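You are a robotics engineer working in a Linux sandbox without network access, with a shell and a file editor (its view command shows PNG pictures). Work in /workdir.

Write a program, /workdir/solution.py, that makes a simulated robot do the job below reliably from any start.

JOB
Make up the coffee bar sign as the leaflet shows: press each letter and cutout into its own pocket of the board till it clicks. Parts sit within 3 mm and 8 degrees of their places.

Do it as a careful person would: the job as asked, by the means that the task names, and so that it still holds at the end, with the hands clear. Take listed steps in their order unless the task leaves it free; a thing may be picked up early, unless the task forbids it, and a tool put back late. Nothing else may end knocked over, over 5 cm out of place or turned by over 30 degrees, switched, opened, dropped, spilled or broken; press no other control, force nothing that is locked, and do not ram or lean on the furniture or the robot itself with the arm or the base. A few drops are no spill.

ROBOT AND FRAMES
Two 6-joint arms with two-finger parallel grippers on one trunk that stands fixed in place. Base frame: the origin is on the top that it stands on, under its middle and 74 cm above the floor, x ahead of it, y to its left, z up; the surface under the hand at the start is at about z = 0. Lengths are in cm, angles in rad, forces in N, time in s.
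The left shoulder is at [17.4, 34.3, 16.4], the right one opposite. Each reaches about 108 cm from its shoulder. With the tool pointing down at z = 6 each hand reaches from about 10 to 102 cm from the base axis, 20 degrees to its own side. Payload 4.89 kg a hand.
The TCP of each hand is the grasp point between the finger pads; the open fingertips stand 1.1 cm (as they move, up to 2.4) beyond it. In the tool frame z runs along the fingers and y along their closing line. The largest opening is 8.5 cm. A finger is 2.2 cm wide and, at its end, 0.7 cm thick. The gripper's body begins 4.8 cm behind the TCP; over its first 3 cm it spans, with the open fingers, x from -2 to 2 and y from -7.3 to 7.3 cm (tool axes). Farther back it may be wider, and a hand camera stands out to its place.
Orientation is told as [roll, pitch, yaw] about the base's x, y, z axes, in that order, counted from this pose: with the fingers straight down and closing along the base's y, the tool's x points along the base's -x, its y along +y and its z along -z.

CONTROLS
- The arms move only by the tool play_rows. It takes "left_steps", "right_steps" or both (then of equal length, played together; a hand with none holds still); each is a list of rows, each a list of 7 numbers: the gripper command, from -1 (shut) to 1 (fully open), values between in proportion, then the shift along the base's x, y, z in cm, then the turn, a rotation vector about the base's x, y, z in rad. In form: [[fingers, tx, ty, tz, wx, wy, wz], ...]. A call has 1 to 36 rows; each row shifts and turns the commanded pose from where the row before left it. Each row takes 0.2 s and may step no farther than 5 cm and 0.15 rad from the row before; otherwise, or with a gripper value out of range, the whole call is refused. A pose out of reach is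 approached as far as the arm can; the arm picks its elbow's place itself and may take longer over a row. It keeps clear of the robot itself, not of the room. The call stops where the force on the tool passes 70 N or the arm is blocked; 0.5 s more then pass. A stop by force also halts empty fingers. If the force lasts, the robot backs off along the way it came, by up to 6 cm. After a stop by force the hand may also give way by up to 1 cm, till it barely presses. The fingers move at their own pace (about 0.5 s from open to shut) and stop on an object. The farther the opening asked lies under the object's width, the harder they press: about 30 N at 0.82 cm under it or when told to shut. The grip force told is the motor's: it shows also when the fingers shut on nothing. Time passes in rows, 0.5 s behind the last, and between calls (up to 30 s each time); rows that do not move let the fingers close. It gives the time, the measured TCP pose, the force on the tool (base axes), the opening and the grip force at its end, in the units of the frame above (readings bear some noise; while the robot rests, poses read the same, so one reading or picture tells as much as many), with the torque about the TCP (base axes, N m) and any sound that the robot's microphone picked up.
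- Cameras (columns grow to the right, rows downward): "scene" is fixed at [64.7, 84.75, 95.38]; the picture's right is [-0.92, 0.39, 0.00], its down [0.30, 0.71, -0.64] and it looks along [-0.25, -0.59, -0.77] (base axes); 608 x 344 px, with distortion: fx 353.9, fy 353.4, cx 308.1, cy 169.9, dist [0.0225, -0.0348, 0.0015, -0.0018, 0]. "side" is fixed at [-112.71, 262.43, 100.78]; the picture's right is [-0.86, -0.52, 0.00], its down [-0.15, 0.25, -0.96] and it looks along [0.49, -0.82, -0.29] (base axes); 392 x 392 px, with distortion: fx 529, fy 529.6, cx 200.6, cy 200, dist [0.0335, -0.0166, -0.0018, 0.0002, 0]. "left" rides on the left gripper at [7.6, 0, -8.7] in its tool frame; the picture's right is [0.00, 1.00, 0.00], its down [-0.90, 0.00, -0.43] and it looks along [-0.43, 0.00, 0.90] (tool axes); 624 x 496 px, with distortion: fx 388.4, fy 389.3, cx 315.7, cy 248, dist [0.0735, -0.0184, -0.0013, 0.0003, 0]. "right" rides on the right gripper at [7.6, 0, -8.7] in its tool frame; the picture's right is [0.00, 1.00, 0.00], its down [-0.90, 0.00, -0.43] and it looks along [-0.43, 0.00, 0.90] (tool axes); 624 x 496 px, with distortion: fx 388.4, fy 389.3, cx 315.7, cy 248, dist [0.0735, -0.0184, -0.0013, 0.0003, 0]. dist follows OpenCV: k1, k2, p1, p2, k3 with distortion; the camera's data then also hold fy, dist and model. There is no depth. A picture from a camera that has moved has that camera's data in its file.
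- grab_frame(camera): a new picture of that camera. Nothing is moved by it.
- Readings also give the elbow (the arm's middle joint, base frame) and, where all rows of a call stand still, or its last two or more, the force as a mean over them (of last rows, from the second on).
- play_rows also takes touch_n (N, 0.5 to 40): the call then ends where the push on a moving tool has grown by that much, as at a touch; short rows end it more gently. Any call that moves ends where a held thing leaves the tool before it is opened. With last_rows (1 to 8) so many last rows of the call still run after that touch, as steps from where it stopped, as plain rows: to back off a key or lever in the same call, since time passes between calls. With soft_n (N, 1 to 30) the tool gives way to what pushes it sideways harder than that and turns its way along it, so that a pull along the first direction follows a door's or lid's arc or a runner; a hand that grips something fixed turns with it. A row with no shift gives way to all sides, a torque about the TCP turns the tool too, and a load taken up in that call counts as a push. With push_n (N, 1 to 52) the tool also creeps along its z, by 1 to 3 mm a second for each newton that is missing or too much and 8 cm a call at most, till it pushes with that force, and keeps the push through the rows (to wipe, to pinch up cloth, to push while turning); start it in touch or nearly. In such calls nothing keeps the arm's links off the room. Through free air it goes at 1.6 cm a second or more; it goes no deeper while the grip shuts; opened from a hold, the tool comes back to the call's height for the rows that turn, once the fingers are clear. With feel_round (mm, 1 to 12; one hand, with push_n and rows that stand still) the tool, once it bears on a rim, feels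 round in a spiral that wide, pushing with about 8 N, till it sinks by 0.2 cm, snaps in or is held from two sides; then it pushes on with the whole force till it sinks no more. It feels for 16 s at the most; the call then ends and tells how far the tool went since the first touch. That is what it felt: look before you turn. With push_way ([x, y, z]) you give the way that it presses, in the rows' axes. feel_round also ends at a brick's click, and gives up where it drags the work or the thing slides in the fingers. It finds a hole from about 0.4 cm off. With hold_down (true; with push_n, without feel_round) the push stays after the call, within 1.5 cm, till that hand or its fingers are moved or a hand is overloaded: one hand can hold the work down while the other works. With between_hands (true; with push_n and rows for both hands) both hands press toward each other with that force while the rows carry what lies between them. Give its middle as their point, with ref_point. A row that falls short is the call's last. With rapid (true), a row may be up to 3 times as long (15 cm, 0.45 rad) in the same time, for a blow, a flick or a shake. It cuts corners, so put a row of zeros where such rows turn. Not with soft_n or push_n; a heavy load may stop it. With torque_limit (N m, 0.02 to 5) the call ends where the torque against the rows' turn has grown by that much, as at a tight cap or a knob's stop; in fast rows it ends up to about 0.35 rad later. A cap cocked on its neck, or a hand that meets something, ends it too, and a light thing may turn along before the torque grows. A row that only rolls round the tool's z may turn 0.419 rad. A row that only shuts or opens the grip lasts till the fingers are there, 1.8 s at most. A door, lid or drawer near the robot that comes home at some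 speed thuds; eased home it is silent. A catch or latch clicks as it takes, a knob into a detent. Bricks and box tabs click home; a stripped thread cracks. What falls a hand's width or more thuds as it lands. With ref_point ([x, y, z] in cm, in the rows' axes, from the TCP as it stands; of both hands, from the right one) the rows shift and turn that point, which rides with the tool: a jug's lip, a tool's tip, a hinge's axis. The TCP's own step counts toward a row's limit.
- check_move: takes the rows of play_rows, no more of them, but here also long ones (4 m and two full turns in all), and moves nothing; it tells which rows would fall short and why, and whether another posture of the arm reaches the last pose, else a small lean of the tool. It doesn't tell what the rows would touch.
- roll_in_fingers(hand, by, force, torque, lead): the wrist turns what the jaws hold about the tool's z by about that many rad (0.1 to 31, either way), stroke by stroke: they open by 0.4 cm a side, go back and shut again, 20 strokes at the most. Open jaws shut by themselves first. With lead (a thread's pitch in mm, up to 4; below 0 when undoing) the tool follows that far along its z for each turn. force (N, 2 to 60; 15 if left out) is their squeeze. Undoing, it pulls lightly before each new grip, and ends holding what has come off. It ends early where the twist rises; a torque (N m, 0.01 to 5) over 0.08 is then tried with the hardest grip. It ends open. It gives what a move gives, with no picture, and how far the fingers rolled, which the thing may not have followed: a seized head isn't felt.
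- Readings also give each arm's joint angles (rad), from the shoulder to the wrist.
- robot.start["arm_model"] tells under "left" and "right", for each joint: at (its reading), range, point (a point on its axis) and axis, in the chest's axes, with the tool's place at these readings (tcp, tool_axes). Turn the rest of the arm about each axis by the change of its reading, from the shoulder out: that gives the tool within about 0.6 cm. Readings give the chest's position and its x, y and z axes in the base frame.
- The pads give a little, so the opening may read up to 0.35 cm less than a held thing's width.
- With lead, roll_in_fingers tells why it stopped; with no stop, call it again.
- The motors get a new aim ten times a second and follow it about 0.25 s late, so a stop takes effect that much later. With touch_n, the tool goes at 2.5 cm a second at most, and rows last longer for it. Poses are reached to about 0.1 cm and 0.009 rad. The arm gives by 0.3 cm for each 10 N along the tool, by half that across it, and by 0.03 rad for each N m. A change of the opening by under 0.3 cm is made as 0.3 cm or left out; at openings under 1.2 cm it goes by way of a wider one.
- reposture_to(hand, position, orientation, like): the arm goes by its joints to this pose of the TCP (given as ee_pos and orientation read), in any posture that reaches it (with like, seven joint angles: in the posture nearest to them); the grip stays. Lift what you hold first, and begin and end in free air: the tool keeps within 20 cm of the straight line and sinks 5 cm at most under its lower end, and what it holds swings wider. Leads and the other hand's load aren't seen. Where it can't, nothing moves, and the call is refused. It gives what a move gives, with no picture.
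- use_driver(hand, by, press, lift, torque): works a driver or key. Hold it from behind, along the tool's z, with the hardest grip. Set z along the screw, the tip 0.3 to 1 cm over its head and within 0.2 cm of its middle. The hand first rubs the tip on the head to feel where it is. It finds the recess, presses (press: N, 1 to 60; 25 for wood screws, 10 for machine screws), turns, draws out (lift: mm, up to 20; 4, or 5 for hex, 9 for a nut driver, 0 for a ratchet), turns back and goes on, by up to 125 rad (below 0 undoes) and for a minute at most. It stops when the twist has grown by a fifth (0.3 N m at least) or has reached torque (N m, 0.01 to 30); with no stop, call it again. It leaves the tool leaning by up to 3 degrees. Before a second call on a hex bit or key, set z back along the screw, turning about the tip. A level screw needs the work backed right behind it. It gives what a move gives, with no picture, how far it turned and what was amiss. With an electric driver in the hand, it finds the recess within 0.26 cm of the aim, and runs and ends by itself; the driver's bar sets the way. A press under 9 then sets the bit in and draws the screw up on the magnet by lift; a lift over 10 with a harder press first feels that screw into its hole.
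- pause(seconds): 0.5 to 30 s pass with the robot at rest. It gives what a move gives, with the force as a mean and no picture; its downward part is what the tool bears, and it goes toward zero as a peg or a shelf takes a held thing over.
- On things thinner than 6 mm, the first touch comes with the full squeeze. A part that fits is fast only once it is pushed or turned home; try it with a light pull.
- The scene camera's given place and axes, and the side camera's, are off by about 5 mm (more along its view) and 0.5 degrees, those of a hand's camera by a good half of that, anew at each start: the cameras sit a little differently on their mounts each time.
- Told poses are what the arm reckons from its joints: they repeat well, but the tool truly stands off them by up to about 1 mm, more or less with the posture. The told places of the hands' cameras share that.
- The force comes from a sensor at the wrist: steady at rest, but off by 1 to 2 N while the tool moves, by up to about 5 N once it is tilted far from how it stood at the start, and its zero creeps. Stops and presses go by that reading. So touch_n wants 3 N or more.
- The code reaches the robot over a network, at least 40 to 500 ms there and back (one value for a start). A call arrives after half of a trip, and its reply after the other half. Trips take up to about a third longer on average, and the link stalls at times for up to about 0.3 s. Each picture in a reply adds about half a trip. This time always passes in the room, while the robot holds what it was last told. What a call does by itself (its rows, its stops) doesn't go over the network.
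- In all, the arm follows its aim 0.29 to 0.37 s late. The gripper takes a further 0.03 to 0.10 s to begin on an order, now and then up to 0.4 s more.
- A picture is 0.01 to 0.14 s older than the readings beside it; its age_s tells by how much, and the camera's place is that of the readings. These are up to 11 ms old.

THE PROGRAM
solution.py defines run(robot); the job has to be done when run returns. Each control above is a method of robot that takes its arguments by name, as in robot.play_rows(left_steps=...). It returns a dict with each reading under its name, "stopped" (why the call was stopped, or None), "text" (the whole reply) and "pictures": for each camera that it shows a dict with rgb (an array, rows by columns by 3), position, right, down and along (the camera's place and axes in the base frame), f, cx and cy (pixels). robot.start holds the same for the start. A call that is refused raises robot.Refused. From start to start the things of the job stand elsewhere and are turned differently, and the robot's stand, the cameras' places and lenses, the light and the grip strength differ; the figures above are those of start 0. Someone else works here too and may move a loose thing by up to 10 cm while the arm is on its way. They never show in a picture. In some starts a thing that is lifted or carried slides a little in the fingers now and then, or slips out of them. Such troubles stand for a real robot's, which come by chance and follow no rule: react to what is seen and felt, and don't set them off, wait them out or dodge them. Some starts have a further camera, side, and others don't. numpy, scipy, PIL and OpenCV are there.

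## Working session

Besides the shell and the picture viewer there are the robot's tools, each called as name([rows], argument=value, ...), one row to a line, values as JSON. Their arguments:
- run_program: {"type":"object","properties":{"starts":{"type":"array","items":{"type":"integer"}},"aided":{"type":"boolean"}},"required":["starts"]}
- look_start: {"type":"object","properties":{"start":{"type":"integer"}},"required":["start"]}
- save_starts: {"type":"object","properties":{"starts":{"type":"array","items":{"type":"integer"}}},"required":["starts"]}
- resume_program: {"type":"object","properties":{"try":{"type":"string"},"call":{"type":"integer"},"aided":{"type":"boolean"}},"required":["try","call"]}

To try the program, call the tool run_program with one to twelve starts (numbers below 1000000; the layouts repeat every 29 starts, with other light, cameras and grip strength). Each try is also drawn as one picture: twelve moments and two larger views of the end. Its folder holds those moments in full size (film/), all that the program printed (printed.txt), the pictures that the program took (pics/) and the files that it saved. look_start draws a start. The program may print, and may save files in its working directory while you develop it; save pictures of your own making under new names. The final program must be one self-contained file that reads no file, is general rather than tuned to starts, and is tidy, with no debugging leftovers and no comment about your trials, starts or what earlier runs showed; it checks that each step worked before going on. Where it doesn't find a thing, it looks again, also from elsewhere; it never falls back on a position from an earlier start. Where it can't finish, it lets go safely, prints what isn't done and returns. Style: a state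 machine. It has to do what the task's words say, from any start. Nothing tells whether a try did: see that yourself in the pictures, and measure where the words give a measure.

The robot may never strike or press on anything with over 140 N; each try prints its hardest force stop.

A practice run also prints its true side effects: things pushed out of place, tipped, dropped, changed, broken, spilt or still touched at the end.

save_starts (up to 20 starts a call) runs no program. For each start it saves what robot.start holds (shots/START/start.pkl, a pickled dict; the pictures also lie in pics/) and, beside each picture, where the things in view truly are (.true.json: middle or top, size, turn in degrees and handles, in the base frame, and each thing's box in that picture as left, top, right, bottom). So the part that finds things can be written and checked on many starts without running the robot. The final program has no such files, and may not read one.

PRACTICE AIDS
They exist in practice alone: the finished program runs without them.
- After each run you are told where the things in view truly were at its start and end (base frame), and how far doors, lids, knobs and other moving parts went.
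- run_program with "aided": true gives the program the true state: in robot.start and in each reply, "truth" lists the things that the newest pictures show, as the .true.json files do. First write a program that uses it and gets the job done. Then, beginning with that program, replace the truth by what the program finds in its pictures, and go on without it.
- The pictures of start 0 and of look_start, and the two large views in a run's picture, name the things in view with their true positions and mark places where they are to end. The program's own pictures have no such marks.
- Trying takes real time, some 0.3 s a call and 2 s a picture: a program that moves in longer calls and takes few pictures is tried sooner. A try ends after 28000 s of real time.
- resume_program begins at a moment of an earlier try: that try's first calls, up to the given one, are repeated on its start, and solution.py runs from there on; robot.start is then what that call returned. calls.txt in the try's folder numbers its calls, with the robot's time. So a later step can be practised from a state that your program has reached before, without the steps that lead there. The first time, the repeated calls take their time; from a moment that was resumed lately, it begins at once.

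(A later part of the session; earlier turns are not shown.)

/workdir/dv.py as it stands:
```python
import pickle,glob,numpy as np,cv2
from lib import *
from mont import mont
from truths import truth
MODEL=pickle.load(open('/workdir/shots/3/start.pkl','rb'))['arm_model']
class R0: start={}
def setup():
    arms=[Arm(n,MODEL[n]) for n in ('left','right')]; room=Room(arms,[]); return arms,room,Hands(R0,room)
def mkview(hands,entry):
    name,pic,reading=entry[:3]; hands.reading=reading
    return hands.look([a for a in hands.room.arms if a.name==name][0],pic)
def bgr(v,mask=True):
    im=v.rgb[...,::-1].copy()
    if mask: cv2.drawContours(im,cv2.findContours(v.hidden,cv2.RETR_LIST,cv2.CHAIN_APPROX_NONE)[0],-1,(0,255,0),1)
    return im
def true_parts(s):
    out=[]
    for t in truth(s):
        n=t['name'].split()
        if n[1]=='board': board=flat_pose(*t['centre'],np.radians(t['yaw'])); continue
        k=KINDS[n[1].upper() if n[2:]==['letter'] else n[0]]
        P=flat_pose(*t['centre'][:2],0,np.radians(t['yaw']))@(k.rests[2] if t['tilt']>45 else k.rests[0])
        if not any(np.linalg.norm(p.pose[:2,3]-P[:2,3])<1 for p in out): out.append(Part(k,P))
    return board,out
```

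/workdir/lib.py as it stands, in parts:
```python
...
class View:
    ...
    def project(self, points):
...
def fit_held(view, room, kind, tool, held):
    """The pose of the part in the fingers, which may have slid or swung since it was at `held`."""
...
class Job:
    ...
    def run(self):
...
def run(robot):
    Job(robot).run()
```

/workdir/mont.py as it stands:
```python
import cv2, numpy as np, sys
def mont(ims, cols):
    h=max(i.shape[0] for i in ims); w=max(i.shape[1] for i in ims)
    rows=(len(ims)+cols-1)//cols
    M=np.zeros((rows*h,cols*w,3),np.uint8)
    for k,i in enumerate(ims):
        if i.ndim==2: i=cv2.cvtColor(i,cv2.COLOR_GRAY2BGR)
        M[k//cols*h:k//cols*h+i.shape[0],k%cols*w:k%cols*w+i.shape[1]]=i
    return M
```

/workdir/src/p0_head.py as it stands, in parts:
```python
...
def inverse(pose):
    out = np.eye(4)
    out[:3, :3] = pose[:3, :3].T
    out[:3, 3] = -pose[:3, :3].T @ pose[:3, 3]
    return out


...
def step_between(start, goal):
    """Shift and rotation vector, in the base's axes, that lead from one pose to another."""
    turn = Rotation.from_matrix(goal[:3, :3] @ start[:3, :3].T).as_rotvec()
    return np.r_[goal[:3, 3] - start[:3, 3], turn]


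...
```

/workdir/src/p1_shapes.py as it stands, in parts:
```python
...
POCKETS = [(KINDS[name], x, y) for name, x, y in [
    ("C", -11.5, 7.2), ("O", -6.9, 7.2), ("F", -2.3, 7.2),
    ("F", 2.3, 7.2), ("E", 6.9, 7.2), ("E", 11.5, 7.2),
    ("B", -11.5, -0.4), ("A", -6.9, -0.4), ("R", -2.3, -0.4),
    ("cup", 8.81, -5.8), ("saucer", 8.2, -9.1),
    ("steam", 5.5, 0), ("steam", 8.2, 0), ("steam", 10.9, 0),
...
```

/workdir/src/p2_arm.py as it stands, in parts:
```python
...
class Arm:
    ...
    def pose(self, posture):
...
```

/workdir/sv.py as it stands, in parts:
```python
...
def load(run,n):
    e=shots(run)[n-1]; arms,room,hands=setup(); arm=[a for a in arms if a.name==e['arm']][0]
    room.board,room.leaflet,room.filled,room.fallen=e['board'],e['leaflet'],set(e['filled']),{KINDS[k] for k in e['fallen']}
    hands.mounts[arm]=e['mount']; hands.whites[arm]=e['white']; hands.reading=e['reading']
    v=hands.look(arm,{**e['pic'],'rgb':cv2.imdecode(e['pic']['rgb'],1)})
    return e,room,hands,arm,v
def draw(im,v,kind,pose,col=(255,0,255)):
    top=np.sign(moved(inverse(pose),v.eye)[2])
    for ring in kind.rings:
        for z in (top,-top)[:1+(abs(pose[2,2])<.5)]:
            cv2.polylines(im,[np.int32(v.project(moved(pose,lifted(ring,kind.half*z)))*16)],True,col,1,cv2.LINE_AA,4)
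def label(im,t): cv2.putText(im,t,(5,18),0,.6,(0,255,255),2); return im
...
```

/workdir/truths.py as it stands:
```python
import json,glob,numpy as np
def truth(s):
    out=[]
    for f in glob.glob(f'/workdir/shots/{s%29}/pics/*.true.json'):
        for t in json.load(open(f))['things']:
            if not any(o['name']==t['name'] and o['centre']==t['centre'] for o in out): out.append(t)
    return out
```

```bash
cd /workdir && cat src/p9_job.py; cat src/dev_log.py; cat sv.py; cat lg.sh; cat build.py
```

```text
# ---------------------------------------------------------------- the job

MAX_SETBACKS = 7                # for one pocket, before it is left empty
MAX_LOOKS = 10                  # at a part, before a grasp
PRESS = 22.0                    # N


class Job:
    """The state machine. Each state is a method that returns the next one."""

    def __init__(self, robot):
        self.refused = robot.Refused
        self.room = Room([Arm(name, robot.start["arm_model"][name]) for name in ("left", "right")],
                         [picture["position"] for name, picture in robot.start["pictures"].items()
                          if name not in ("left", "right")])
        self.hands = Hands(robot, self.room)
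        self.homes = self.hands.postures()
        self.scout = Scout(self.room)
        self.planner = Planner(self.room)
        self.arm = self.room.arms[0]
        self.calibrated = set()
        self.setbacks = np.zeros(len(POCKETS), int)
        self.reasons = {}       # pocket: what last went wrong with it
        self.pocket = 0
        self.move = None
        self.held = None        # the held part's pose in the tool frame
        self.target = None      # the tool's pose that seats it
        self.in_sight = []      # the parts in the picture taken from where the hand now stands
        self.last_place = None  # of a part that is being looked for
        self.looks = 0
        self.inspections = 0

    def run(self):
        state = self.survey
        while state is not None:
            try:
                state = state()
            except Slipped:
                state = self.lost_hold
            except (Trouble, self.refused) as trouble:
                state = self.after_trouble(state, trouble)
        self.report()

    @property
    def kind(self):
        return POCKETS[self.pocket][0]

    def candidates(self):
        return [part for part in self.room.loose if part.kind is self.kind]

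    def setback(self, reason):
        self.setbacks[self.pocket] += 1
        self.reasons[self.pocket] = reason

    def after_trouble(self, state, trouble):
        self.setback(str(trouble))
        if state == self.finish or self.setbacks.max() > 2 * MAX_SETBACKS:
            return None
        if self.held is not None:
            return self.let_go if state in (self.put_aside, self.set_down) else self.put_aside
        if self.room.leaflet is None:
            return self.survey if self.setbacks.max() < 3 else self.finish
        return self.choose

    # ---- looking

    def note(self, view):
        room = self.room
        self.scout.note(view)
        found = note_parts(view, room)
        room.right_wall = min([room.right_wall] + [part.pose[1, 3] - 26 for part in found if part.quality > 0.6])
        return found

    def look_round(self):
        """A picture from above of whatever the scout wants most."""
        for self.arm, posture in self.scout.best_views(self.hands.postures()):
            return self.hands.go_look(self.arm, posture)
        raise Trouble("there is no free place to look from")

    def looks_at(self, point, distance, count, arms=None):
        """Pictures of a point from different sides."""
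        for arm in arms or (self.arm, self.room.other(self.arm)):
            for posture in itertools.islice(self.scout.views_of(arm, point, distance, self.hands.posture(arm)), count):
                self.arm, count = arm, count - 1
                yield self.hands.go_look(arm, posture)

    def survey(self):
        """Finds the board and the leaflet from high above, and then the parts."""
        room, hands = self.room, self.hands
        balls = room.arms[1].balls(hands.posture(room.arms[1]))
        room.right_wall = min(room.right_wall, (balls[:, 1] - balls[:, 3]).min() - 1)
        for arm in room.arms:
            hands.rise(arm, Scout.HIGH + 2 - hands.pose(arm)[2, 3])
        self.scout.want(np.array([32, 0]), 40)
        views = []
        while room.board is None:
            if len(views) == 10:
                raise Trouble("the board was not found")
            views.append(self.look_round())
            room.board = find_board(views[-1], room)
        middle = room.board[1, 3]
        room.right_wall = min(room.right_wall, middle - 70)
        for aside in (0, 15, -15):
            views += self.looks_at(np.array([60, middle + aside, 10]), 46, 1)
            leaflet, score = find_leaflet(views[-4:])
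            if score > 0.38:
                break
        else:
            raise Trouble("the leaflet was not found")
        room.leaflet = leaflet
        self.scout.want(room.board[:3, 3], 45)
        for view in views:
            view.hide(LEAFLET, leaflet)
            self.note(view)
        for _ in range(9):
            sure = [part.kind for part in room.loose if part.quality > 0.55]
            if all(sure.count(kind) >= room.missing(kind) for kind in KINDS.values()):
                break
            self.note(self.look_round())
        return self.choose

    def calibrate(self):
        """Finds out how the hand's camera sits, from the board as seen from several sides."""
        room, arm, sightings = self.room, self.move.arm, []
        for view in self.looks_at(room.board[:3, 3], 27, 5, [arm]):
            pose, share, count = max((fit_board(view, room, shifted(room.board, (x, y, 0)), ROUGH_BOARD)
                                      for x in (-0.7, 0, 0.7) for y in (-0.7, 0, 0.7)), key=lambda fit: fit[1])
            if share > 0.6 and count > 100:
                sightings.append((view.told, inverse(view.camera) @ pose))
            if len(sightings) == 3:
                break
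        if len(sightings) < 2:
            return self.find_board_again
        self.hands.mounts[arm], room.board = fit_mount(sightings, room.board)
        self.calibrated.add(arm)
        return self.approach

    def find_board_again(self):
        self.setback("the board was not where it had been")
        for view in self.looks_at(self.room.board[:3, 3], 42, 4):
            board = find_board(view, self.room)
            if board is not None:
                self.room.board = board
                return self.choose
        raise Trouble("the board was not found")

    def search(self):
        """Looks for a part round the place where it last was, then all over the table."""
        def views():
            if self.last_place is not None:
                yield from self.looks_at(self.last_place, 30, 3)
            for _ in range(14):
                yield self.look_round()

        self.scout.want(self.room.board[:3, 3] if self.last_place is None else self.last_place, 40)
        for number, view in enumerate(views()):
            if number == 6:
                self.room.fallen.add(self.kind)
            self.note(view)
            if self.candidates():
                return self.approach
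        self.setbacks[self.pocket] += MAX_SETBACKS // 2
        raise Trouble("the part was not found")

    # ---- fetching a part

    def choose(self):
        """The next pocket in the leaflet's order."""
        waiting = [i for i in range(len(POCKETS)) if i not in self.room.filled and self.setbacks[i] < MAX_SETBACKS]
        if not waiting:
            return self.inspect
        self.pocket, self.in_sight, self.looks = waiting[0], [], 0
        return self.approach

    def approach(self):
        """Goes above a part and looks, till the picture shows the part below the hand."""
        hands = self.hands
        if not self.candidates():
            return self.search
        move = self.move = self.planner.plan(self.pocket, self.candidates(), hands.postures())
        if move is None:
            self.last_place = self.candidates()[0].pose[:3, 3] if self.candidates() else None
            self.room.loose = [part for part in self.room.loose if part.kind is not self.kind]
            raise Trouble("no hand can bring the part to its pocket")
        if move.arm not in self.calibrated:
            return self.calibrate
        above = shifted(move.pick, LOOK_HEIGHT * UP)
        distance, angle = gap(hands.pose(move.arm), above)
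        if move.part in self.in_sight and move.part.quality > 0.5 and distance < 1.2 and angle < 0.25:
            return self.take
        self.arm, self.last_place = move.arm, move.part.pose[:3, 3]
        hands.park(self.room.other(self.arm))
        hands.clear(self.arm)
        hands.asked[self.arm] = move.opening
        if not (hands.can_reach(self.arm, move.pick, LOOK_HEIGHT)
                and hands.can_reach(self.arm, move.goal @ move.grasp.tool, 4.5)):
            return self.approach
        self.looks += 1
        if self.looks > MAX_LOOKS:
            raise Trouble("the part could not be made out")
        hands.travel(self.arm, self.arm.posture(above))
        self.in_sight = self.note(hands.look(self.arm))
        return self.approach

    def take(self):
        """Sinks round the part, makes sure that it is between the fingers and grips it."""
        hands, arm, move = self.hands, self.arm, self.move
        self.in_sight, hands.asked[arm] = [], move.opening
        steps = hands.steps_through(arm, (shifted(move.pick, 4 * UP), 0.5), (move.pick, 0.5))
        if hands.play(arm, steps, touch_n=6):
            hands.rise(arm, 3)
            raise Trouble("the fingers met something on the way down")
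        hands.confirm(arm, move.pick)
        pose, share, _ = fit_edges(view := hands.look(arm), part_edges(view, self.kind), move.part.pose, LYING, NEAR)
        distance, angle = gap(pose, move.part.pose)
        if share < 0.55 or distance > 0.45 or angle > 0.15:
            return self.approach
        self.held = inverse(hands.pose(arm)) @ pose
        self.room.loose.remove(move.part)
        hands.grip(arm, 0)
        if not -0.5 < hands.opening(arm) - move.grasp.width < 0.35:
            return self.lost_hold
        return self.carry

    def load(self):
        return moved(self.held, self.kind.corners)

    def carry(self):
        """Brings the part, low above the table, over the place where it is to go."""
        goal = self.move.goal
        rise = self.room.travel_height() + 0.3 - Part(self.kind, goal).heights()[0]
        self.hands.travel(self.arm, self.arm.posture(shifted(goal @ self.move.grasp.tool, rise * UP)), self.load())
        return self.set_down if self.move.pocket is None else self.align

    def look_at_held(self):
        """A picture in which the held part is measured and then left out."""
        view, tool = self.hands.look(self.arm), self.hands.pose(self.arm)
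        pose = fit_held(view, self.room, self.kind, tool, self.held)
        if pose is None:
            raise Trouble("the part could not be made out in the fingers")
        self.held = inverse(tool) @ pose
        view.hide(self.kind, pose)
        return view

    def set_down(self):
        """Leaves the part on the table, so that it can be taken in a better way."""
        hands, arm, move = self.hands, self.arm, self.move
        self.note(self.look_at_held())
        tool = move.goal @ inverse(self.held)
        if gap(tool, move.goal @ move.grasp.tool)[1] > 0.3:
            tool = move.goal @ move.grasp.tool
        tool = shifted(tool, -moved(tool, self.load())[:, 2].min() * UP)
        hands.play(arm, hands.steps_through(arm, (shifted(tool, 0.4 * UP), 0.5), (shifted(tool, -0.3 * UP), 0.1)),
                   touch_n=4)
        hands.unload(arm)
        self.room.loose.append(Part(self.kind, hands.pose(arm) @ self.held))
        self.held = None
        hands.grip(arm, move.grasp.width + NARROW)
        hands.clear(arm)
        return self.approach

    # ---- seating it

    def align(self):
        """Measures the part and the board in one picture and works out where the tool has to go."""
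        room, arm = self.room, self.arm
        view = self.look_at_held()
        board, share, count = fit_board(view, room, room.board, KNOWN_BOARD, NEAR)
        if share < 0.55 or count < 30:
            self.calibrated.discard(arm)
            raise Trouble("the pocket could not be made out")
        room.board = flat_pose(*board[:2, 3], BOARD.half, yaw_of(board))
        seats = [seat_pose(board, self.pocket) @ turn @ inverse(self.held) for turn in self.kind.symmetries]
        self.target = min(seats, key=lambda tool: gap(tool, self.hands.pose(arm))[1])
        width = self.move.grasp.width
        if self.planner.spare(arm, self.target[None], width, width + NARROW, BOARD_SIZE[2] - 0.15, None, 3)[0] < -0.15:
            raise Trouble("the part has slid too far in the fingers")
        return self.insert

    def depth(self):
        """How far the held part reaches into its pocket."""
        return self.target[2, 3] + POCKET_DEPTH - self.hands.pose(self.arm)[2, 3]

    def insert(self):
        """Lowers the part into its pocket and presses till it clicks."""
        hands, arm = self.hands, self.arm
        hands.clicked = False
        level = shifted(self.target, (hands.pose(arm) - self.target)[2, 3] * UP)
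        ready = shifted(self.target, (POCKET_DEPTH + 0.9) * UP)
        if not hands.play(arm, hands.steps_through(arm, (level, 0.5), (ready, 0.5)), touch_n=6):
            # half of the miss is the joints' play, which is gone with the next move
            trim = 0.5 * (ready - hands.pose(arm))[:2, 3]
            hands.play(arm, [(*trim, -0.3, 0, 0, 0), (0, 0, -0.3, 0, 0, 0)] + [(0, 0, -0.12, 0, 0, 0)] * 10, touch_n=4)
            still = [np.zeros(6)] * 6
            if not hands.clicked and self.depth() > 0.12:
                hands.play(arm, still, push_n=PRESS, push_way=[0, 0, -1])
            if not hands.clicked and self.depth() < 0.3:
                hands.play(arm, still, push_n=PRESS, push_way=[0, 0, -1], feel_round=4)
        hands.unload(arm)
        if hands.clicked or self.depth() > 0.3:
            return self.release
        self.setback("the part did not go into its pocket")
        hands.clear(arm, self.load())
        return self.align if self.setbacks[self.pocket] % 3 else self.put_aside

    def release(self):
        self.held = None
        self.hands.grip(self.arm, self.move.grasp.width + NARROW)
        self.hands.clear(self.arm)
        self.room.filled.add(self.pocket)
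        self.last_place = None
        return self.choose if self.hands.clicked else self.press_home

    def press_home(self):
        """Presses with the fingertips on a part that lies in its pocket but has not clicked."""
        room, hands = self.room, self.hands
        seat = seat_pose(room.board, self.pocket)
        pressings = self.planner.pressings(self.pocket, hands.postures())
        if not pressings:
            raise Trouble("no hand can press the part home")
        self.arm, tool, opening = pressings[0]
        hands.park(room.other(self.arm))
        hands.clear(self.arm)
        hands.asked[self.arm] = opening
        hands.travel(self.arm, self.arm.posture(shifted(tool, 2 * UP)))
        hands.clicked = False
        hands.straight(self.arm, shifted(tool, -0.4 * UP), 0.2, touch_n=4)
        hands.play(self.arm, [np.zeros(6)] * 6, push_n=PRESS + 10, push_way=[0, 0, -1])
        hands.unload(self.arm)
        proud = hands.pose(self.arm)[2, 3] - tool[2, 3]
        hands.rise(self.arm, 2)
        if not hands.clicked and abs(proud) > 0.2:
            room.filled.discard(self.pocket)
            room.fallen.add(self.kind)
            self.last_place = seat[:3, 3]
            raise Trouble("the part did not click")
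        return self.choose

    # ---- mishaps

    def lost_hold(self):
        """The fingers hold nothing, or hold the part askew: they open, and the part is looked for."""
        self.setback("the part slipped from the fingers")
        self.room.fallen.add(self.kind)
        self.last_place = np.r_[self.hands.pose(self.arm)[:2, 3], THICK / 2]
        self.held = None
        self.hands.grip(self.arm, self.move.opening)
        self.hands.rise(self.arm, 4)
        for view in self.looks_at(self.last_place, 30, 3):
            if any(part.kind is self.kind and np.linalg.norm(part.pose[:3, 3] - self.last_place) < 15
                   for part in self.note(view)):
                break
        return self.choose

    def put_aside(self):
        self.move = self.planner.aside(self.move, self.hands.pose(self.arm), self.held)
        if self.move is None:
            raise Trouble("there is no free place for the part")
        self.room.fallen.add(self.kind)
        return self.carry

    def let_go(self):
        """Lowers the part till it rests on something, and opens."""
        hands, arm = self.hands, self.arm
        hands.straight(arm, shifted(hands.pose(arm), -moved(hands.pose(arm), self.load())[:, 2].min() * UP), 0.3, touch_n=4)
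        hands.unload(arm)
        return self.lost_hold

    # ---- the end

    def inspect(self):
        """Looks the sign over and takes up again any pocket whose part is not seated."""
        room = self.room
        self.inspections += 1
        if self.inspections > 4:
            return self.finish
        doubtful = set(room.filled)
        for view in self.looks_at(room.board[:3, 3], 32, 4):
            board, share, _ = fit_board(view, room, room.board, KNOWN_BOARD)
            if share > 0.5:
                doubtful -= {i for i in doubtful if is_seated(view, board, i)}
            if not doubtful:
                return self.finish
        self.pocket = min(doubtful)
        return self.press_home

    def finish(self):
        """Takes both hands clear, back to where they began if the way is free."""
        for arm in (self.arm, self.room.other(self.arm)):
            self.hands.clear(arm)
            home = self.room.leaflet is not None and self.hands.way_to(arm, self.homes[arm])
            self.hands.travel(arm, self.homes[arm] if home else arm.parked)
        return None

    def report(self):
        for i, (kind, _, _) in enumerate(POCKETS):
            if i not in self.room.filled:
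                print(f"Not done: the {kind.name} of pocket {i + 1}; {self.reasons.get(i, 'its turn never came')}.")
        print(f"{len(self.room.filled)} of {len(POCKETS)} parts are seated.")


def run(robot):
    Job(robot).run()


def run(robot):
    import pickle, time, traceback
    job = Job(robot); hands = job.hands; room = job.room
    log = open('log.txt', 'w')
    def say(*a): print(*a, file=log, flush=True)
    r2 = lambda v, n=2: np.round(np.asarray(v, float), n).tolist()
    G = globals(); count = [0]; shots = []
    play0 = hands.play
    def play(arm, steps, **o):
        try: return play0(arm, steps, **o)
        finally:
            r = hands.reading; p = hands.pose(arm)
            extra = '' if job.target is None or job.held is None or cur[0] != 'insert' else f' off {r2(step_between(job.target, p), 3)}'
            say(f"   play {arm.name[0]} n={len(steps)} {o or ''} t={r['time_s']} at {r2(p[:3, 3])} F={r2(r[arm.name + '_force'], 1)} op={r[arm.name + '_opening']}{extra} {(r['stopped'] or '')[:75]} {r.get('heard') or ''}")
            if 'feel_round' in o or (r['stopped'] and 'touch_n' not in o): say('      ', {k: v for k, v in r.items() if not k.startswith(('left_', 'right_', 'chest', 'text', 'pictures', 'time', 'truth')) and 'joints allow' not in k})
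            for k in ('truth',):
                if k in r: last_truth[0] = r[k]
    hands.play = play; last_truth = [None]
    look0 = hands.look
    def look(arm, picture=None):
        rep = robot.grab_frame(camera=arm.name); pic = rep['pictures'][arm.name]
        v = look0(arm, pic); count[0] += 1
        shots.append(dict(n=count[0], arm=arm.name, pic={**pic, 'rgb': cv2.imencode('.png', pic['rgb'])[1]}, state=cur[0], pocket=job.pocket, held=job.held, board=room.board, leaflet=room.leaflet,
                          filled=set(room.filled), fallen={k.name for k in room.fallen}, mount=hands.mounts[arm], white=hands.whites[arm], truth=rep.get('truth'),
                          part=None if job.move is None else job.move.part.pose,
                          reading={k: x for k, x in hands.reading.items() if k not in ('pictures', 'truth', 'text')}))
        say(f'   look #{count[0]} {arm.name}')
        return v
    hands.look = look
    def spy(name, show):
        f = G[name]
        def g(*a, **k):
            out = f(*a, **k); say('     ', name, show(out, *a)); return out
        G[name] = g
    spy('note_parts', lambda out, *a: ' '.join(f'{p.kind.name}:{p.quality:.2f}@{r2(p.pose[:2, 3], 1)}' + ('' if p.pose[2, 2] > .99 else f'z{r2(p.pose[2], 1)}') for p in out))
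    spy('find_leaflet', lambda out, *a: f'{r2(out[0][:2, 3], 1)} {yaw_of(out[0]):.2f} {out[1]:.2f}')
    spy('fit_board', lambda out, v, r, p, *a: f'{r2(step_between(p, out[0]), 3)} {out[1]:.2f} {out[2]:.0f}')
    spy('fit_mount', lambda out, *a: f'{r2(step_between(np.eye(4), out[0]), 3)} board {r2(out[1][:2, 3])}')
    spy('fit_held', lambda out, v, r, k, tool, held: None if out is None else r2(step_between(held, inverse(tool) @ out), 3))
    fe = G['fit_edges']
    def fit_edges_spy(view, edges, pose, spread, reaches, *a):
        out = fe(view, edges, pose, spread, reaches, *a)
        if reaches is NEAR and len(spread) == 6 and spread[2] in (0.15, 0.1): say(f'      near fit {r2(step_between(pose, out[0]), 3)} {out[1]:.2f} {out[2]:.0f}')
        return out
    G['fit_edges'] = fit_edges_spy
    cr = hands.can_reach
    def can_reach(arm, tool, rise):
        ok = cr(arm, tool, rise)
        if not ok: say('   BARRED', arm.name, r2(tool[:3, 3]), r2(arm.posture(tool)))
        return ok
    hands.can_reach = can_reach
    sb = job.setback
    def setback(reason):
        say('!!! SETBACK', job.kind.name, reason); print(f"t={hands.reading['time_s']:.0f} #{count[0]} {job.kind.name}: {reason}"); sb(reason)
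    job.setback = setback
    cur = ['']
    for name in 'survey calibrate find_board_again search choose approach take carry set_down align insert release press_home lost_hold put_aside let_go inspect finish'.split():
        def wrap(f, name=name):
            def g():
                cur[0] = name; m = job.move
                say(f'{name} [{job.pocket} {job.kind.name}] cpu={time.process_time():.0f}' + (f' w={m.grasp.width} op={m.opening:.1f} pocket={m.pocket} tilt={np.degrees(np.arccos(-m.pick[2, 2].clip(-1, 1))):.0f}' if name == 'take' else ''))
                return f()
            return g
        setattr(job, name, wrap(getattr(job, name)))
    try: job.run()
    except Exception: print(traceback.format_exc()[-1500:])
    finally:
        pickle.dump(shots, open('shots.pkl', 'wb')); log.close()
        print('robot time', hands.reading['time_s'], 'pictures', count[0], 'cpu', round(time.process_time()))
from dv import *
import sys
_c={}
def shots(run):
    if run not in _c: _c[run]=pickle.load(open(glob.glob(f'/workdir/runs/{run}*/shots.pkl')[0],'rb'))
    return _c[run]
def load(run,n):
    e=shots(run)[n-1]; arms,room,hands=setup(); arm=[a for a in arms if a.name==e['arm']][0]
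    room.board,room.leaflet,room.filled,room.fallen=e['board'],e['leaflet'],set(e['filled']),{KINDS[k] for k in e['fallen']}
    hands.mounts[arm]=e['mount']; hands.whites[arm]=e['white']; hands.reading=e['reading']
    v=hands.look(arm,{**e['pic'],'rgb':cv2.imdecode(e['pic']['rgb'],1)})
    return e,room,hands,arm,v
def draw(im,v,kind,pose,col=(255,0,255)):
    top=np.sign(moved(inverse(pose),v.eye)[2])
    for ring in kind.rings:
        for z in (top,-top)[:1+(abs(pose[2,2])<.5)]:
            cv2.polylines(im,[np.int32(v.project(moved(pose,lifted(ring,kind.half*z)))*16)],True,col,1,cv2.LINE_AA,4)
def label(im,t): cv2.putText(im,t,(5,18),0,.6,(0,255,255),2); return im
if __name__=='__main__':
    ims=[]
    for a in sys.argv[1:]:
        if ':' in a: run,a=a.split(':')
        e,room,hands,arm,v=load(run,int(a)); im=bgr(v,False)
        if e['held'] is not None: draw(im,v,POCKETS[e['pocket']][0],hands.pose(arm)@e['held'],(0,255,0))
        else:
            for p in find_parts(v,room,colour_labels(v,room)): draw(im,v,p.kind,p.pose); print(a,p.kind.name,round(p.quality,2),p.pose[:3,3].round(1),p.pose[2,:3].round(1))
        ims.append(label(im,f"{run[-3:]} #{a} {e['state']}"))
    M=mont(ims,3 if len(ims)!=4 else 2); s=min(1,1500/M.shape[1]); cv2.imwrite('v/see.png',cv2.resize(M,None,fx=s,fy=s,interpolation=cv2.INTER_AREA))
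#!/bin/bash
# lg.sh run from-look to-look
awk -v a="look #$2 " -v b="look #$3 " 'index($0,a){p=1} index($0,b){p=0} p' /workdir/runs/$1*/log.txt | sed 's/stopped in row/STOP/; s/ (\(left\|right\) hand)//; s/the force on the tool changed.*/touch/; s/cpu=[0-9]*//; s/, /,/g' | cut -c1-${4:-170}
import glob,sys
parts=sorted(glob.glob('/workdir/src/p[0-9]*.py'))
src=''.join(open(f).read() for f in parts)
open('/workdir/lib.py','w').write(src)
if len(sys.argv)>1:
    extra='' if sys.argv[1]=='final' else open(f'/workdir/src/{sys.argv[1]}.py').read()
    open('/workdir/solution.py','w').write(src+extra)
print(len(src.split('\n')),'lines')
```

```bash
cd /workdir && cat dv.py; cat > hv.py <<'EOF'
# crops of held-part pictures with prior (green) and fit (magenta)
from sv import *
def crop(v,pose,im,half=110,z=2):
    c=v.project(pose[:3,3]); x,y=int(c[0]),int(c[1])
    im=cv2.copyMakeBorder(im,200,200,200,200,cv2.BORDER_CONSTANT)
    return cv2.resize(im[y+200-half:y+200+half,x+200-half:x+200+half],None,fx=z,fy=z,interpolation=cv2.INTER_CUBIC)
if __name__=='__main__':
    ims=[]
    for a in sys.argv[1:]:
        if ':' in a: run,a=a.split(':')
        e,room,hands,arm,v=load(run,int(a)); k=POCKETS[e['pocket']][0]; tool=hands.pose(arm)
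        im=bgr(v,False); ims.append(label(crop(v,tool@e['held'],im.copy(),90,2),f'{run[-3:]} {a}'))
        draw(im,v,k,tool@e['held'],(0,255,0)); p=fit_held(v,room,k,tool,e['held'])
        if p is not None: draw(im,v,k,p); print(a,k.name,step_between(e['held'],inverse(tool)@p).round(2))
        ims.append(crop(v,tool@e['held'],im,90,2))
    cv2.imwrite('v/see.png',mont(ims,4))
EOF
python hv.py 014_start133:71 75 79 92 014_start127:125 132; for r in 133 127 126 116; do grep -h -A3 "^align\|^set_down" runs/014_start$r/log.txt | grep "near fit\|^align\|^set_down\|look #" | paste - - - | sed 's/cpu=[0-9]*//; s/  */ /g' | cut -c1-120 | awk -v r=$r '{print r,$0}' ; done | grep -v " [COFEBAR]\]" | head -70
```

```text
import pickle,glob,numpy as np,cv2
from lib import *
from mont import mont
from truths import truth
MODEL=pickle.load(open('/workdir/shots/3/start.pkl','rb'))['arm_model']
class R0: start={}
def setup():
    arms=[Arm(n,MODEL[n]) for n in ('left','right')]; room=Room(arms,[]); return arms,room,Hands(R0,room)
def mkview(hands,entry):
    name,pic,reading=entry[:3]; hands.reading=reading
    return hands.look([a for a in hands.room.arms if a.name==name][0],pic)
def bgr(v,mask=True):
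    im=v.rgb[...,::-1].copy()
    if mask: cv2.drawContours(im,cv2.findContours(v.hidden,cv2.RETR_LIST,cv2.CHAIN_APPROX_NONE)[0],-1,(0,255,0),1)
    return im
def true_parts(s):
    out=[]
    for t in truth(s):
        n=t['name'].split()
        if n[1]=='board': board=flat_pose(*t['centre'],np.radians(t['yaw'])); continue
        k=KINDS[n[1].upper() if n[2:]==['letter'] else n[0]]
        P=flat_pose(*t['centre'][:2],0,np.radians(t['yaw']))@(k.rests[2] if t['tilt']>45 else k.rests[0])
        if not any(np.linalg.norm(p.pose[:2,3]-P[:2,3])<1 for p in out): out.append(Part(k,P))
    return board,out
71 steam [ 0.29  0.03 -0.53  0.01  0.03  0.  ]
75 steam [ 0.5   0.01 -0.77 -0.    0.01  0.01]
79 steam [ 0.43 -0.15 -0.67 -0.01  0.02  0.02]
92 bean [ 0.32 -0.06 -0.36  0.   -0.58  0.  ]
125 bean [ 0.26 -0.09 -0.38  0.   -0.52  0.01]
132 bean [ 0.25 -0.03 -0.5  -0.   -0.51 -0.01]
133 align [9 cup] 	 look #49 right	 near fit [0.031, 0.0, 0.004, -0.002, -0.002, 0.008] 0.86 76
133 set_down [10 saucer] 	 look #52 left	 near fit [-0.004, -0.02, -0.128, -0.006, -0.0, 0.004] 0.76 67
133 set_down [10 saucer] 	 look #56 right	 near fit [0.049, -0.068, -0.079, -0.001, 0.002, 0.009] 0.71 63
133 set_down [10 saucer] 	 look #62 right	 near fit [0.041, -0.054, -0.192, 0.002, -0.001, -0.005] 0.86 77
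133 align [10 saucer] 	 look #65 right	 near fit [0.02, -0.06, -0.042, -0.001, 0.007, -0.002] 0.96 76
133 align [11 steam] 	 look #68 right	 near fit [0.094, -0.014, 0.015, -0.006, 0.003, -0.006] 0.75 45
133 align [12 steam] 	 look #71 right	 near fit [0.038, -0.068, 0.022, 0.003, -0.003, -0.054] 0.48 29
133 set_down [12 steam] 	 look #72 right	 near fit [-0.082, 0.035, -0.0, -0.007, 0.0, -0.029] 0.47 25
133 align [12 steam] 	 look #75 right	 near fit [0.11, 0.021, 0.012, 0.003, 0.004, -0.04] 0.57 34
133 set_down [12 steam] 	 look #76 right	 near fit [-0.099, -0.024, 0.012, -0.002, 0.0, -0.005] 0.48 25
133 align [12 steam] 	 look #79 right	 near fit [-0.018, 0.014, 0.015, -0.001, -0.001, -0.059] 0.58 34
133 set_down [12 steam] 	 look #80 right	 near fit [-0.042, 0.031, 0.002, -0.006, 0.001, 0.004] 0.48 25
133 align [12 steam] 	 look #83 right	 near fit [0.054, 0.001, -0.001, -0.006, 0.0, -0.008] 0.66 41
133 set_down [13 steam] 	 look #86 left	 near fit [-0.011, -0.02, -0.019, 0.017, -0.002, -0.006] 0.61 32
133 align [13 steam] 	 look #89 left	 near fit [0.007, 0.007, -0.032, -0.008, 0.002, -0.002] 0.64 40
133 align [14 bean] 	 look #92 left	 near fit [-0.085, 0.023, -0.007, 0.0, -0.001, -0.002] 0.72 32
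133 set_down [14 bean] 	 look #93 left	 near fit [0.004, -0.087, -0.029, 0.002, -0.001, 0.002] 0.81 18
133 align [14 bean] 	 look #97 left	 near fit [-0.013, -0.034, -0.007, -0.008, -0.004, 0.009] 0.70 32
133 set_down [14 bean] 	 look #98 left	 near fit [0.033, -0.05, -0.028, 0.001, 0.0, -0.0] 0.83 16
133 align [14 bean] 	 look #101 left	 near fit [-0.028, 0.006, -0.004, -0.002, -0.004, 0.001] 0.72 32
133 set_down [15 bean] 	 look #104 left	 near fit [-0.028, -0.011, -0.028, -0.001, -0.001, 0.001] 0.92 21
133 align [15 bean] 	 look #107 left	 near fit [-0.139, -0.027, -0.0, 0.001, -0.002, -0.016] 0.72 33
133 set_down [15 bean] 	 look #108 left	 near fit [0.026, -0.039, -0.038, 0.003, -0.003, 0.008] 0.79 16
133 align [15 bean] 	 look #111 left	 near fit [0.012, 0.022, 0.001, -0.006, -0.001, 0.002] 0.75 34
133 set_down [15 bean] 	 look #112 left	 near fit [0.036, -0.037, -0.05, 0.001, 0.001, -0.0] 0.81 15
133 align [15 bean] 	 look #115 left	 near fit [-0.01, -0.042, 0.003, -0.009, -0.003, 0.003] 0.76 33
133 set_down [15 bean] 	 look #116 left	 near fit [0.005, -0.028, -0.038, 0.001, 0.0, 0.001] 0.79 16
133 align [15 bean] 	 look #120 left	 near fit [-0.043, 0.022, -0.013, -0.003, -0.002, -0.016] 0.72 27
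133 set_down [15 bean] 	 look #121 left	 near fit [0.048, -0.168, -0.108, 0.001, 0.001, -0.002] 0.78 17
133 align [15 bean] 	 look #124 left	 near fit [0.078, 0.011, -0.003, -0.007, -0.005, 0.001] 0.74 33
127 align [9 cup] 	 look #50 left	 near fit [0.46, -0.043, -0.125, 0.016, -0.014, 0.048] 0.48 39
127 set_down [10 saucer] 	 look #56 left	 near fit [0.081, -0.061, -0.061, 0.021, 0.035, -0.006] 0.86 76
127 set_down [10 saucer] 	 look #59 left	 near fit [0.085, -0.103, -0.263, -0.007, 0.002, -0.005] 0.80 71
127 align [10 saucer] 	 look #62 left	 near fit [0.029, -0.016, -0.003, -0.011, -0.003, 0.006] 0.82 50
127 align [11 steam] 	 look #70 left	 near fit [-0.001, -0.072, 0.007, 0.001, -0.001, -0.013] 0.72 43
127 set_down [12 steam] 	 look #76 left	 near fit [0.061, -0.022, -0.014, -0.006, 0.004, -0.006] 0.80 43
127 align [12 steam] 	 look #79 left	 near fit [0.093, 0.009, 0.019, -0.0, -0.001, -0.028] 0.76 45
127 align [14 bean] 	 look #125 left	 near fit [0.082, 0.001, 0.02, 0.001, -0.009, 0.028] 0.64 27
127 set_down [14 bean] 	 look #126 left	 near fit [0.031, 0.018, -0.02, -0.002, -0.001, -0.005] 0.80 16
127 align [14 bean] 	 look #129 left	 near fit [0.073, -0.007, 0.012, 0.001, -0.005, 0.02] 0.68 30
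127 align [15 bean] 	 look #132 left	 near fit [0.162, 0.028, -0.003, -0.003, 0.002, 0.025] 0.55 25
127 set_down [15 bean] 	 look #133 left	 near fit [0.017, -0.05, -0.042, 0.002, 0.003, 0.005] 0.72 15
127 align [15 bean] 	 look #136 left	 near fit [0.051, -0.087, -0.015, 0.0, 0.001, -0.008] 0.67 26
126 align [9 cup] 	 look #49 right	 near fit [-0.008, 0.05, 0.007, -0.0, -0.006, -0.004] 0.80 71
126 set_down [10 saucer] 	 look #52 right	 near fit [0.02, 0.066, -0.058, -0.001, -0.0, 0.013] 0.67 59
126 set_down [10 saucer] 	 look #55 right	 near fit [-0.036, 0.065, -0.078, 0.002, -0.003, -0.005] 0.66 56
126 set_down [10 saucer] 	 look #58 right	 near fit [-0.097, 0.094, -0.076, -0.005, 0.005, -0.061] 0.66 54
126 set_down [10 saucer] 	 look #61 right	 near fit [-0.086, -0.005, -0.011, 0.003, -0.001, -0.003] 0.63 52
126 set_down [10 saucer] 	 look #67 left	 near fit [-0.125, 0.012, -0.029, -0.006, 0.007, -0.005] 0.63 52
126 set_down [10 saucer] 	 look #70 left	 near fit [-0.097, 0.082, -0.029, -0.005, 0.005, -0.003] 0.64 52
126 set_down [10 saucer] 	 look #74 left	 near fit [-0.108, 0.035, -0.033, -0.009, 0.007, -0.007] 0.60 49
126 set_down [10 saucer] 	 look #98 left	 near fit [-0.131, 0.049, -0.219, 0.003, 0.0, -0.007] 0.88 76
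126 align [10 saucer] 	 look #101 left	 near fit [-0.069, -0.093, -0.054, 0.001, -0.0, 0.011] 0.84 69
126 align [11 steam] 	 look #104 left	 near fit [-0.158, 0.088, -0.001, 0.001, -0.011, -0.004] 0.62 38
126 align [12 steam] 	 look #107 right	 near fit [-0.109, 0.014, 0.015, 0.0, -0.015, -0.01] 0.80 48
126 align [14 bean] 	 look #180 right	 near fit [0.074, 0.043, -0.034, -0.002, 0.003, 0.004] 0.81 24
126 align [15 bean] 	 look #184 left	 near fit [0.015, 0.039, -0.01, -0.0, -0.005, -0.001] 0.70 31
116 set_down [9 cup] 	 look #43 left	 near fit [0.016, 0.02, -0.079, -0.007, -0.003, -0.003] 0.85 61
116 align [9 cup] 	 look #46 left	 near fit [0.085, -0.065, -0.161, 0.006, -0.008, -0.003] 0.73 72
116 set_down [10 saucer] 	 look #49 left	 near fit [0.067, 0.038, -0.097, -0.038, 0.001, -0.011] 0.87 75
116 set_down [10 saucer] 	 look #53 left	 near fit [0.085, -0.136, -0.1, 0.047, -0.002, -0.015] 0.85 71
116 set_down [10 saucer] 	 look #57 left	 near fit [0.041, -0.001, -0.058, -0.025, -0.001, 0.003] 0.88 78
116 set_down [10 saucer] 	 look #60 left	 near fit [0.053, 0.033, -0.032, -0.015, -0.001, -0.012] 0.87 75
116 set_down [10 saucer] 	 look #67 left	 near fit [0.129, -0.102, -0.104, 0.046, -0.001, -0.002] 0.85 72
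116 set_down [10 saucer] 	 look #79 left	 near fit [0.089, -0.084, -0.048, 0.031, -0.001, -0.003] 0.75 62
116 set_down [10 saucer] 	 look #89 left	 near fit [0.094, -0.183, -0.107, 0.046, 0.0, -0.011] 0.88 74
116 set_down [10 saucer] 	 look #93 left	 near fit [0.047, 0.01, -0.088, -0.019, 0.001, -0.017] 0.86 76
116 align [11 steam] 	 look #100 left	 near fit [0.147, 0.043, -0.002, 0.001, -0.0, -0.013] 0.70 41
116 align [12 steam] 	 look #103 left	 near fit [0.062, 0.062, 0.015, 0.005, 0.003, -0.01] 0.70 42
116 align [13 steam] 	 look #106 left	 near fit [0.007, 0.087, 0.022, 0.009, 0.001, -0.002] 0.67 41
```

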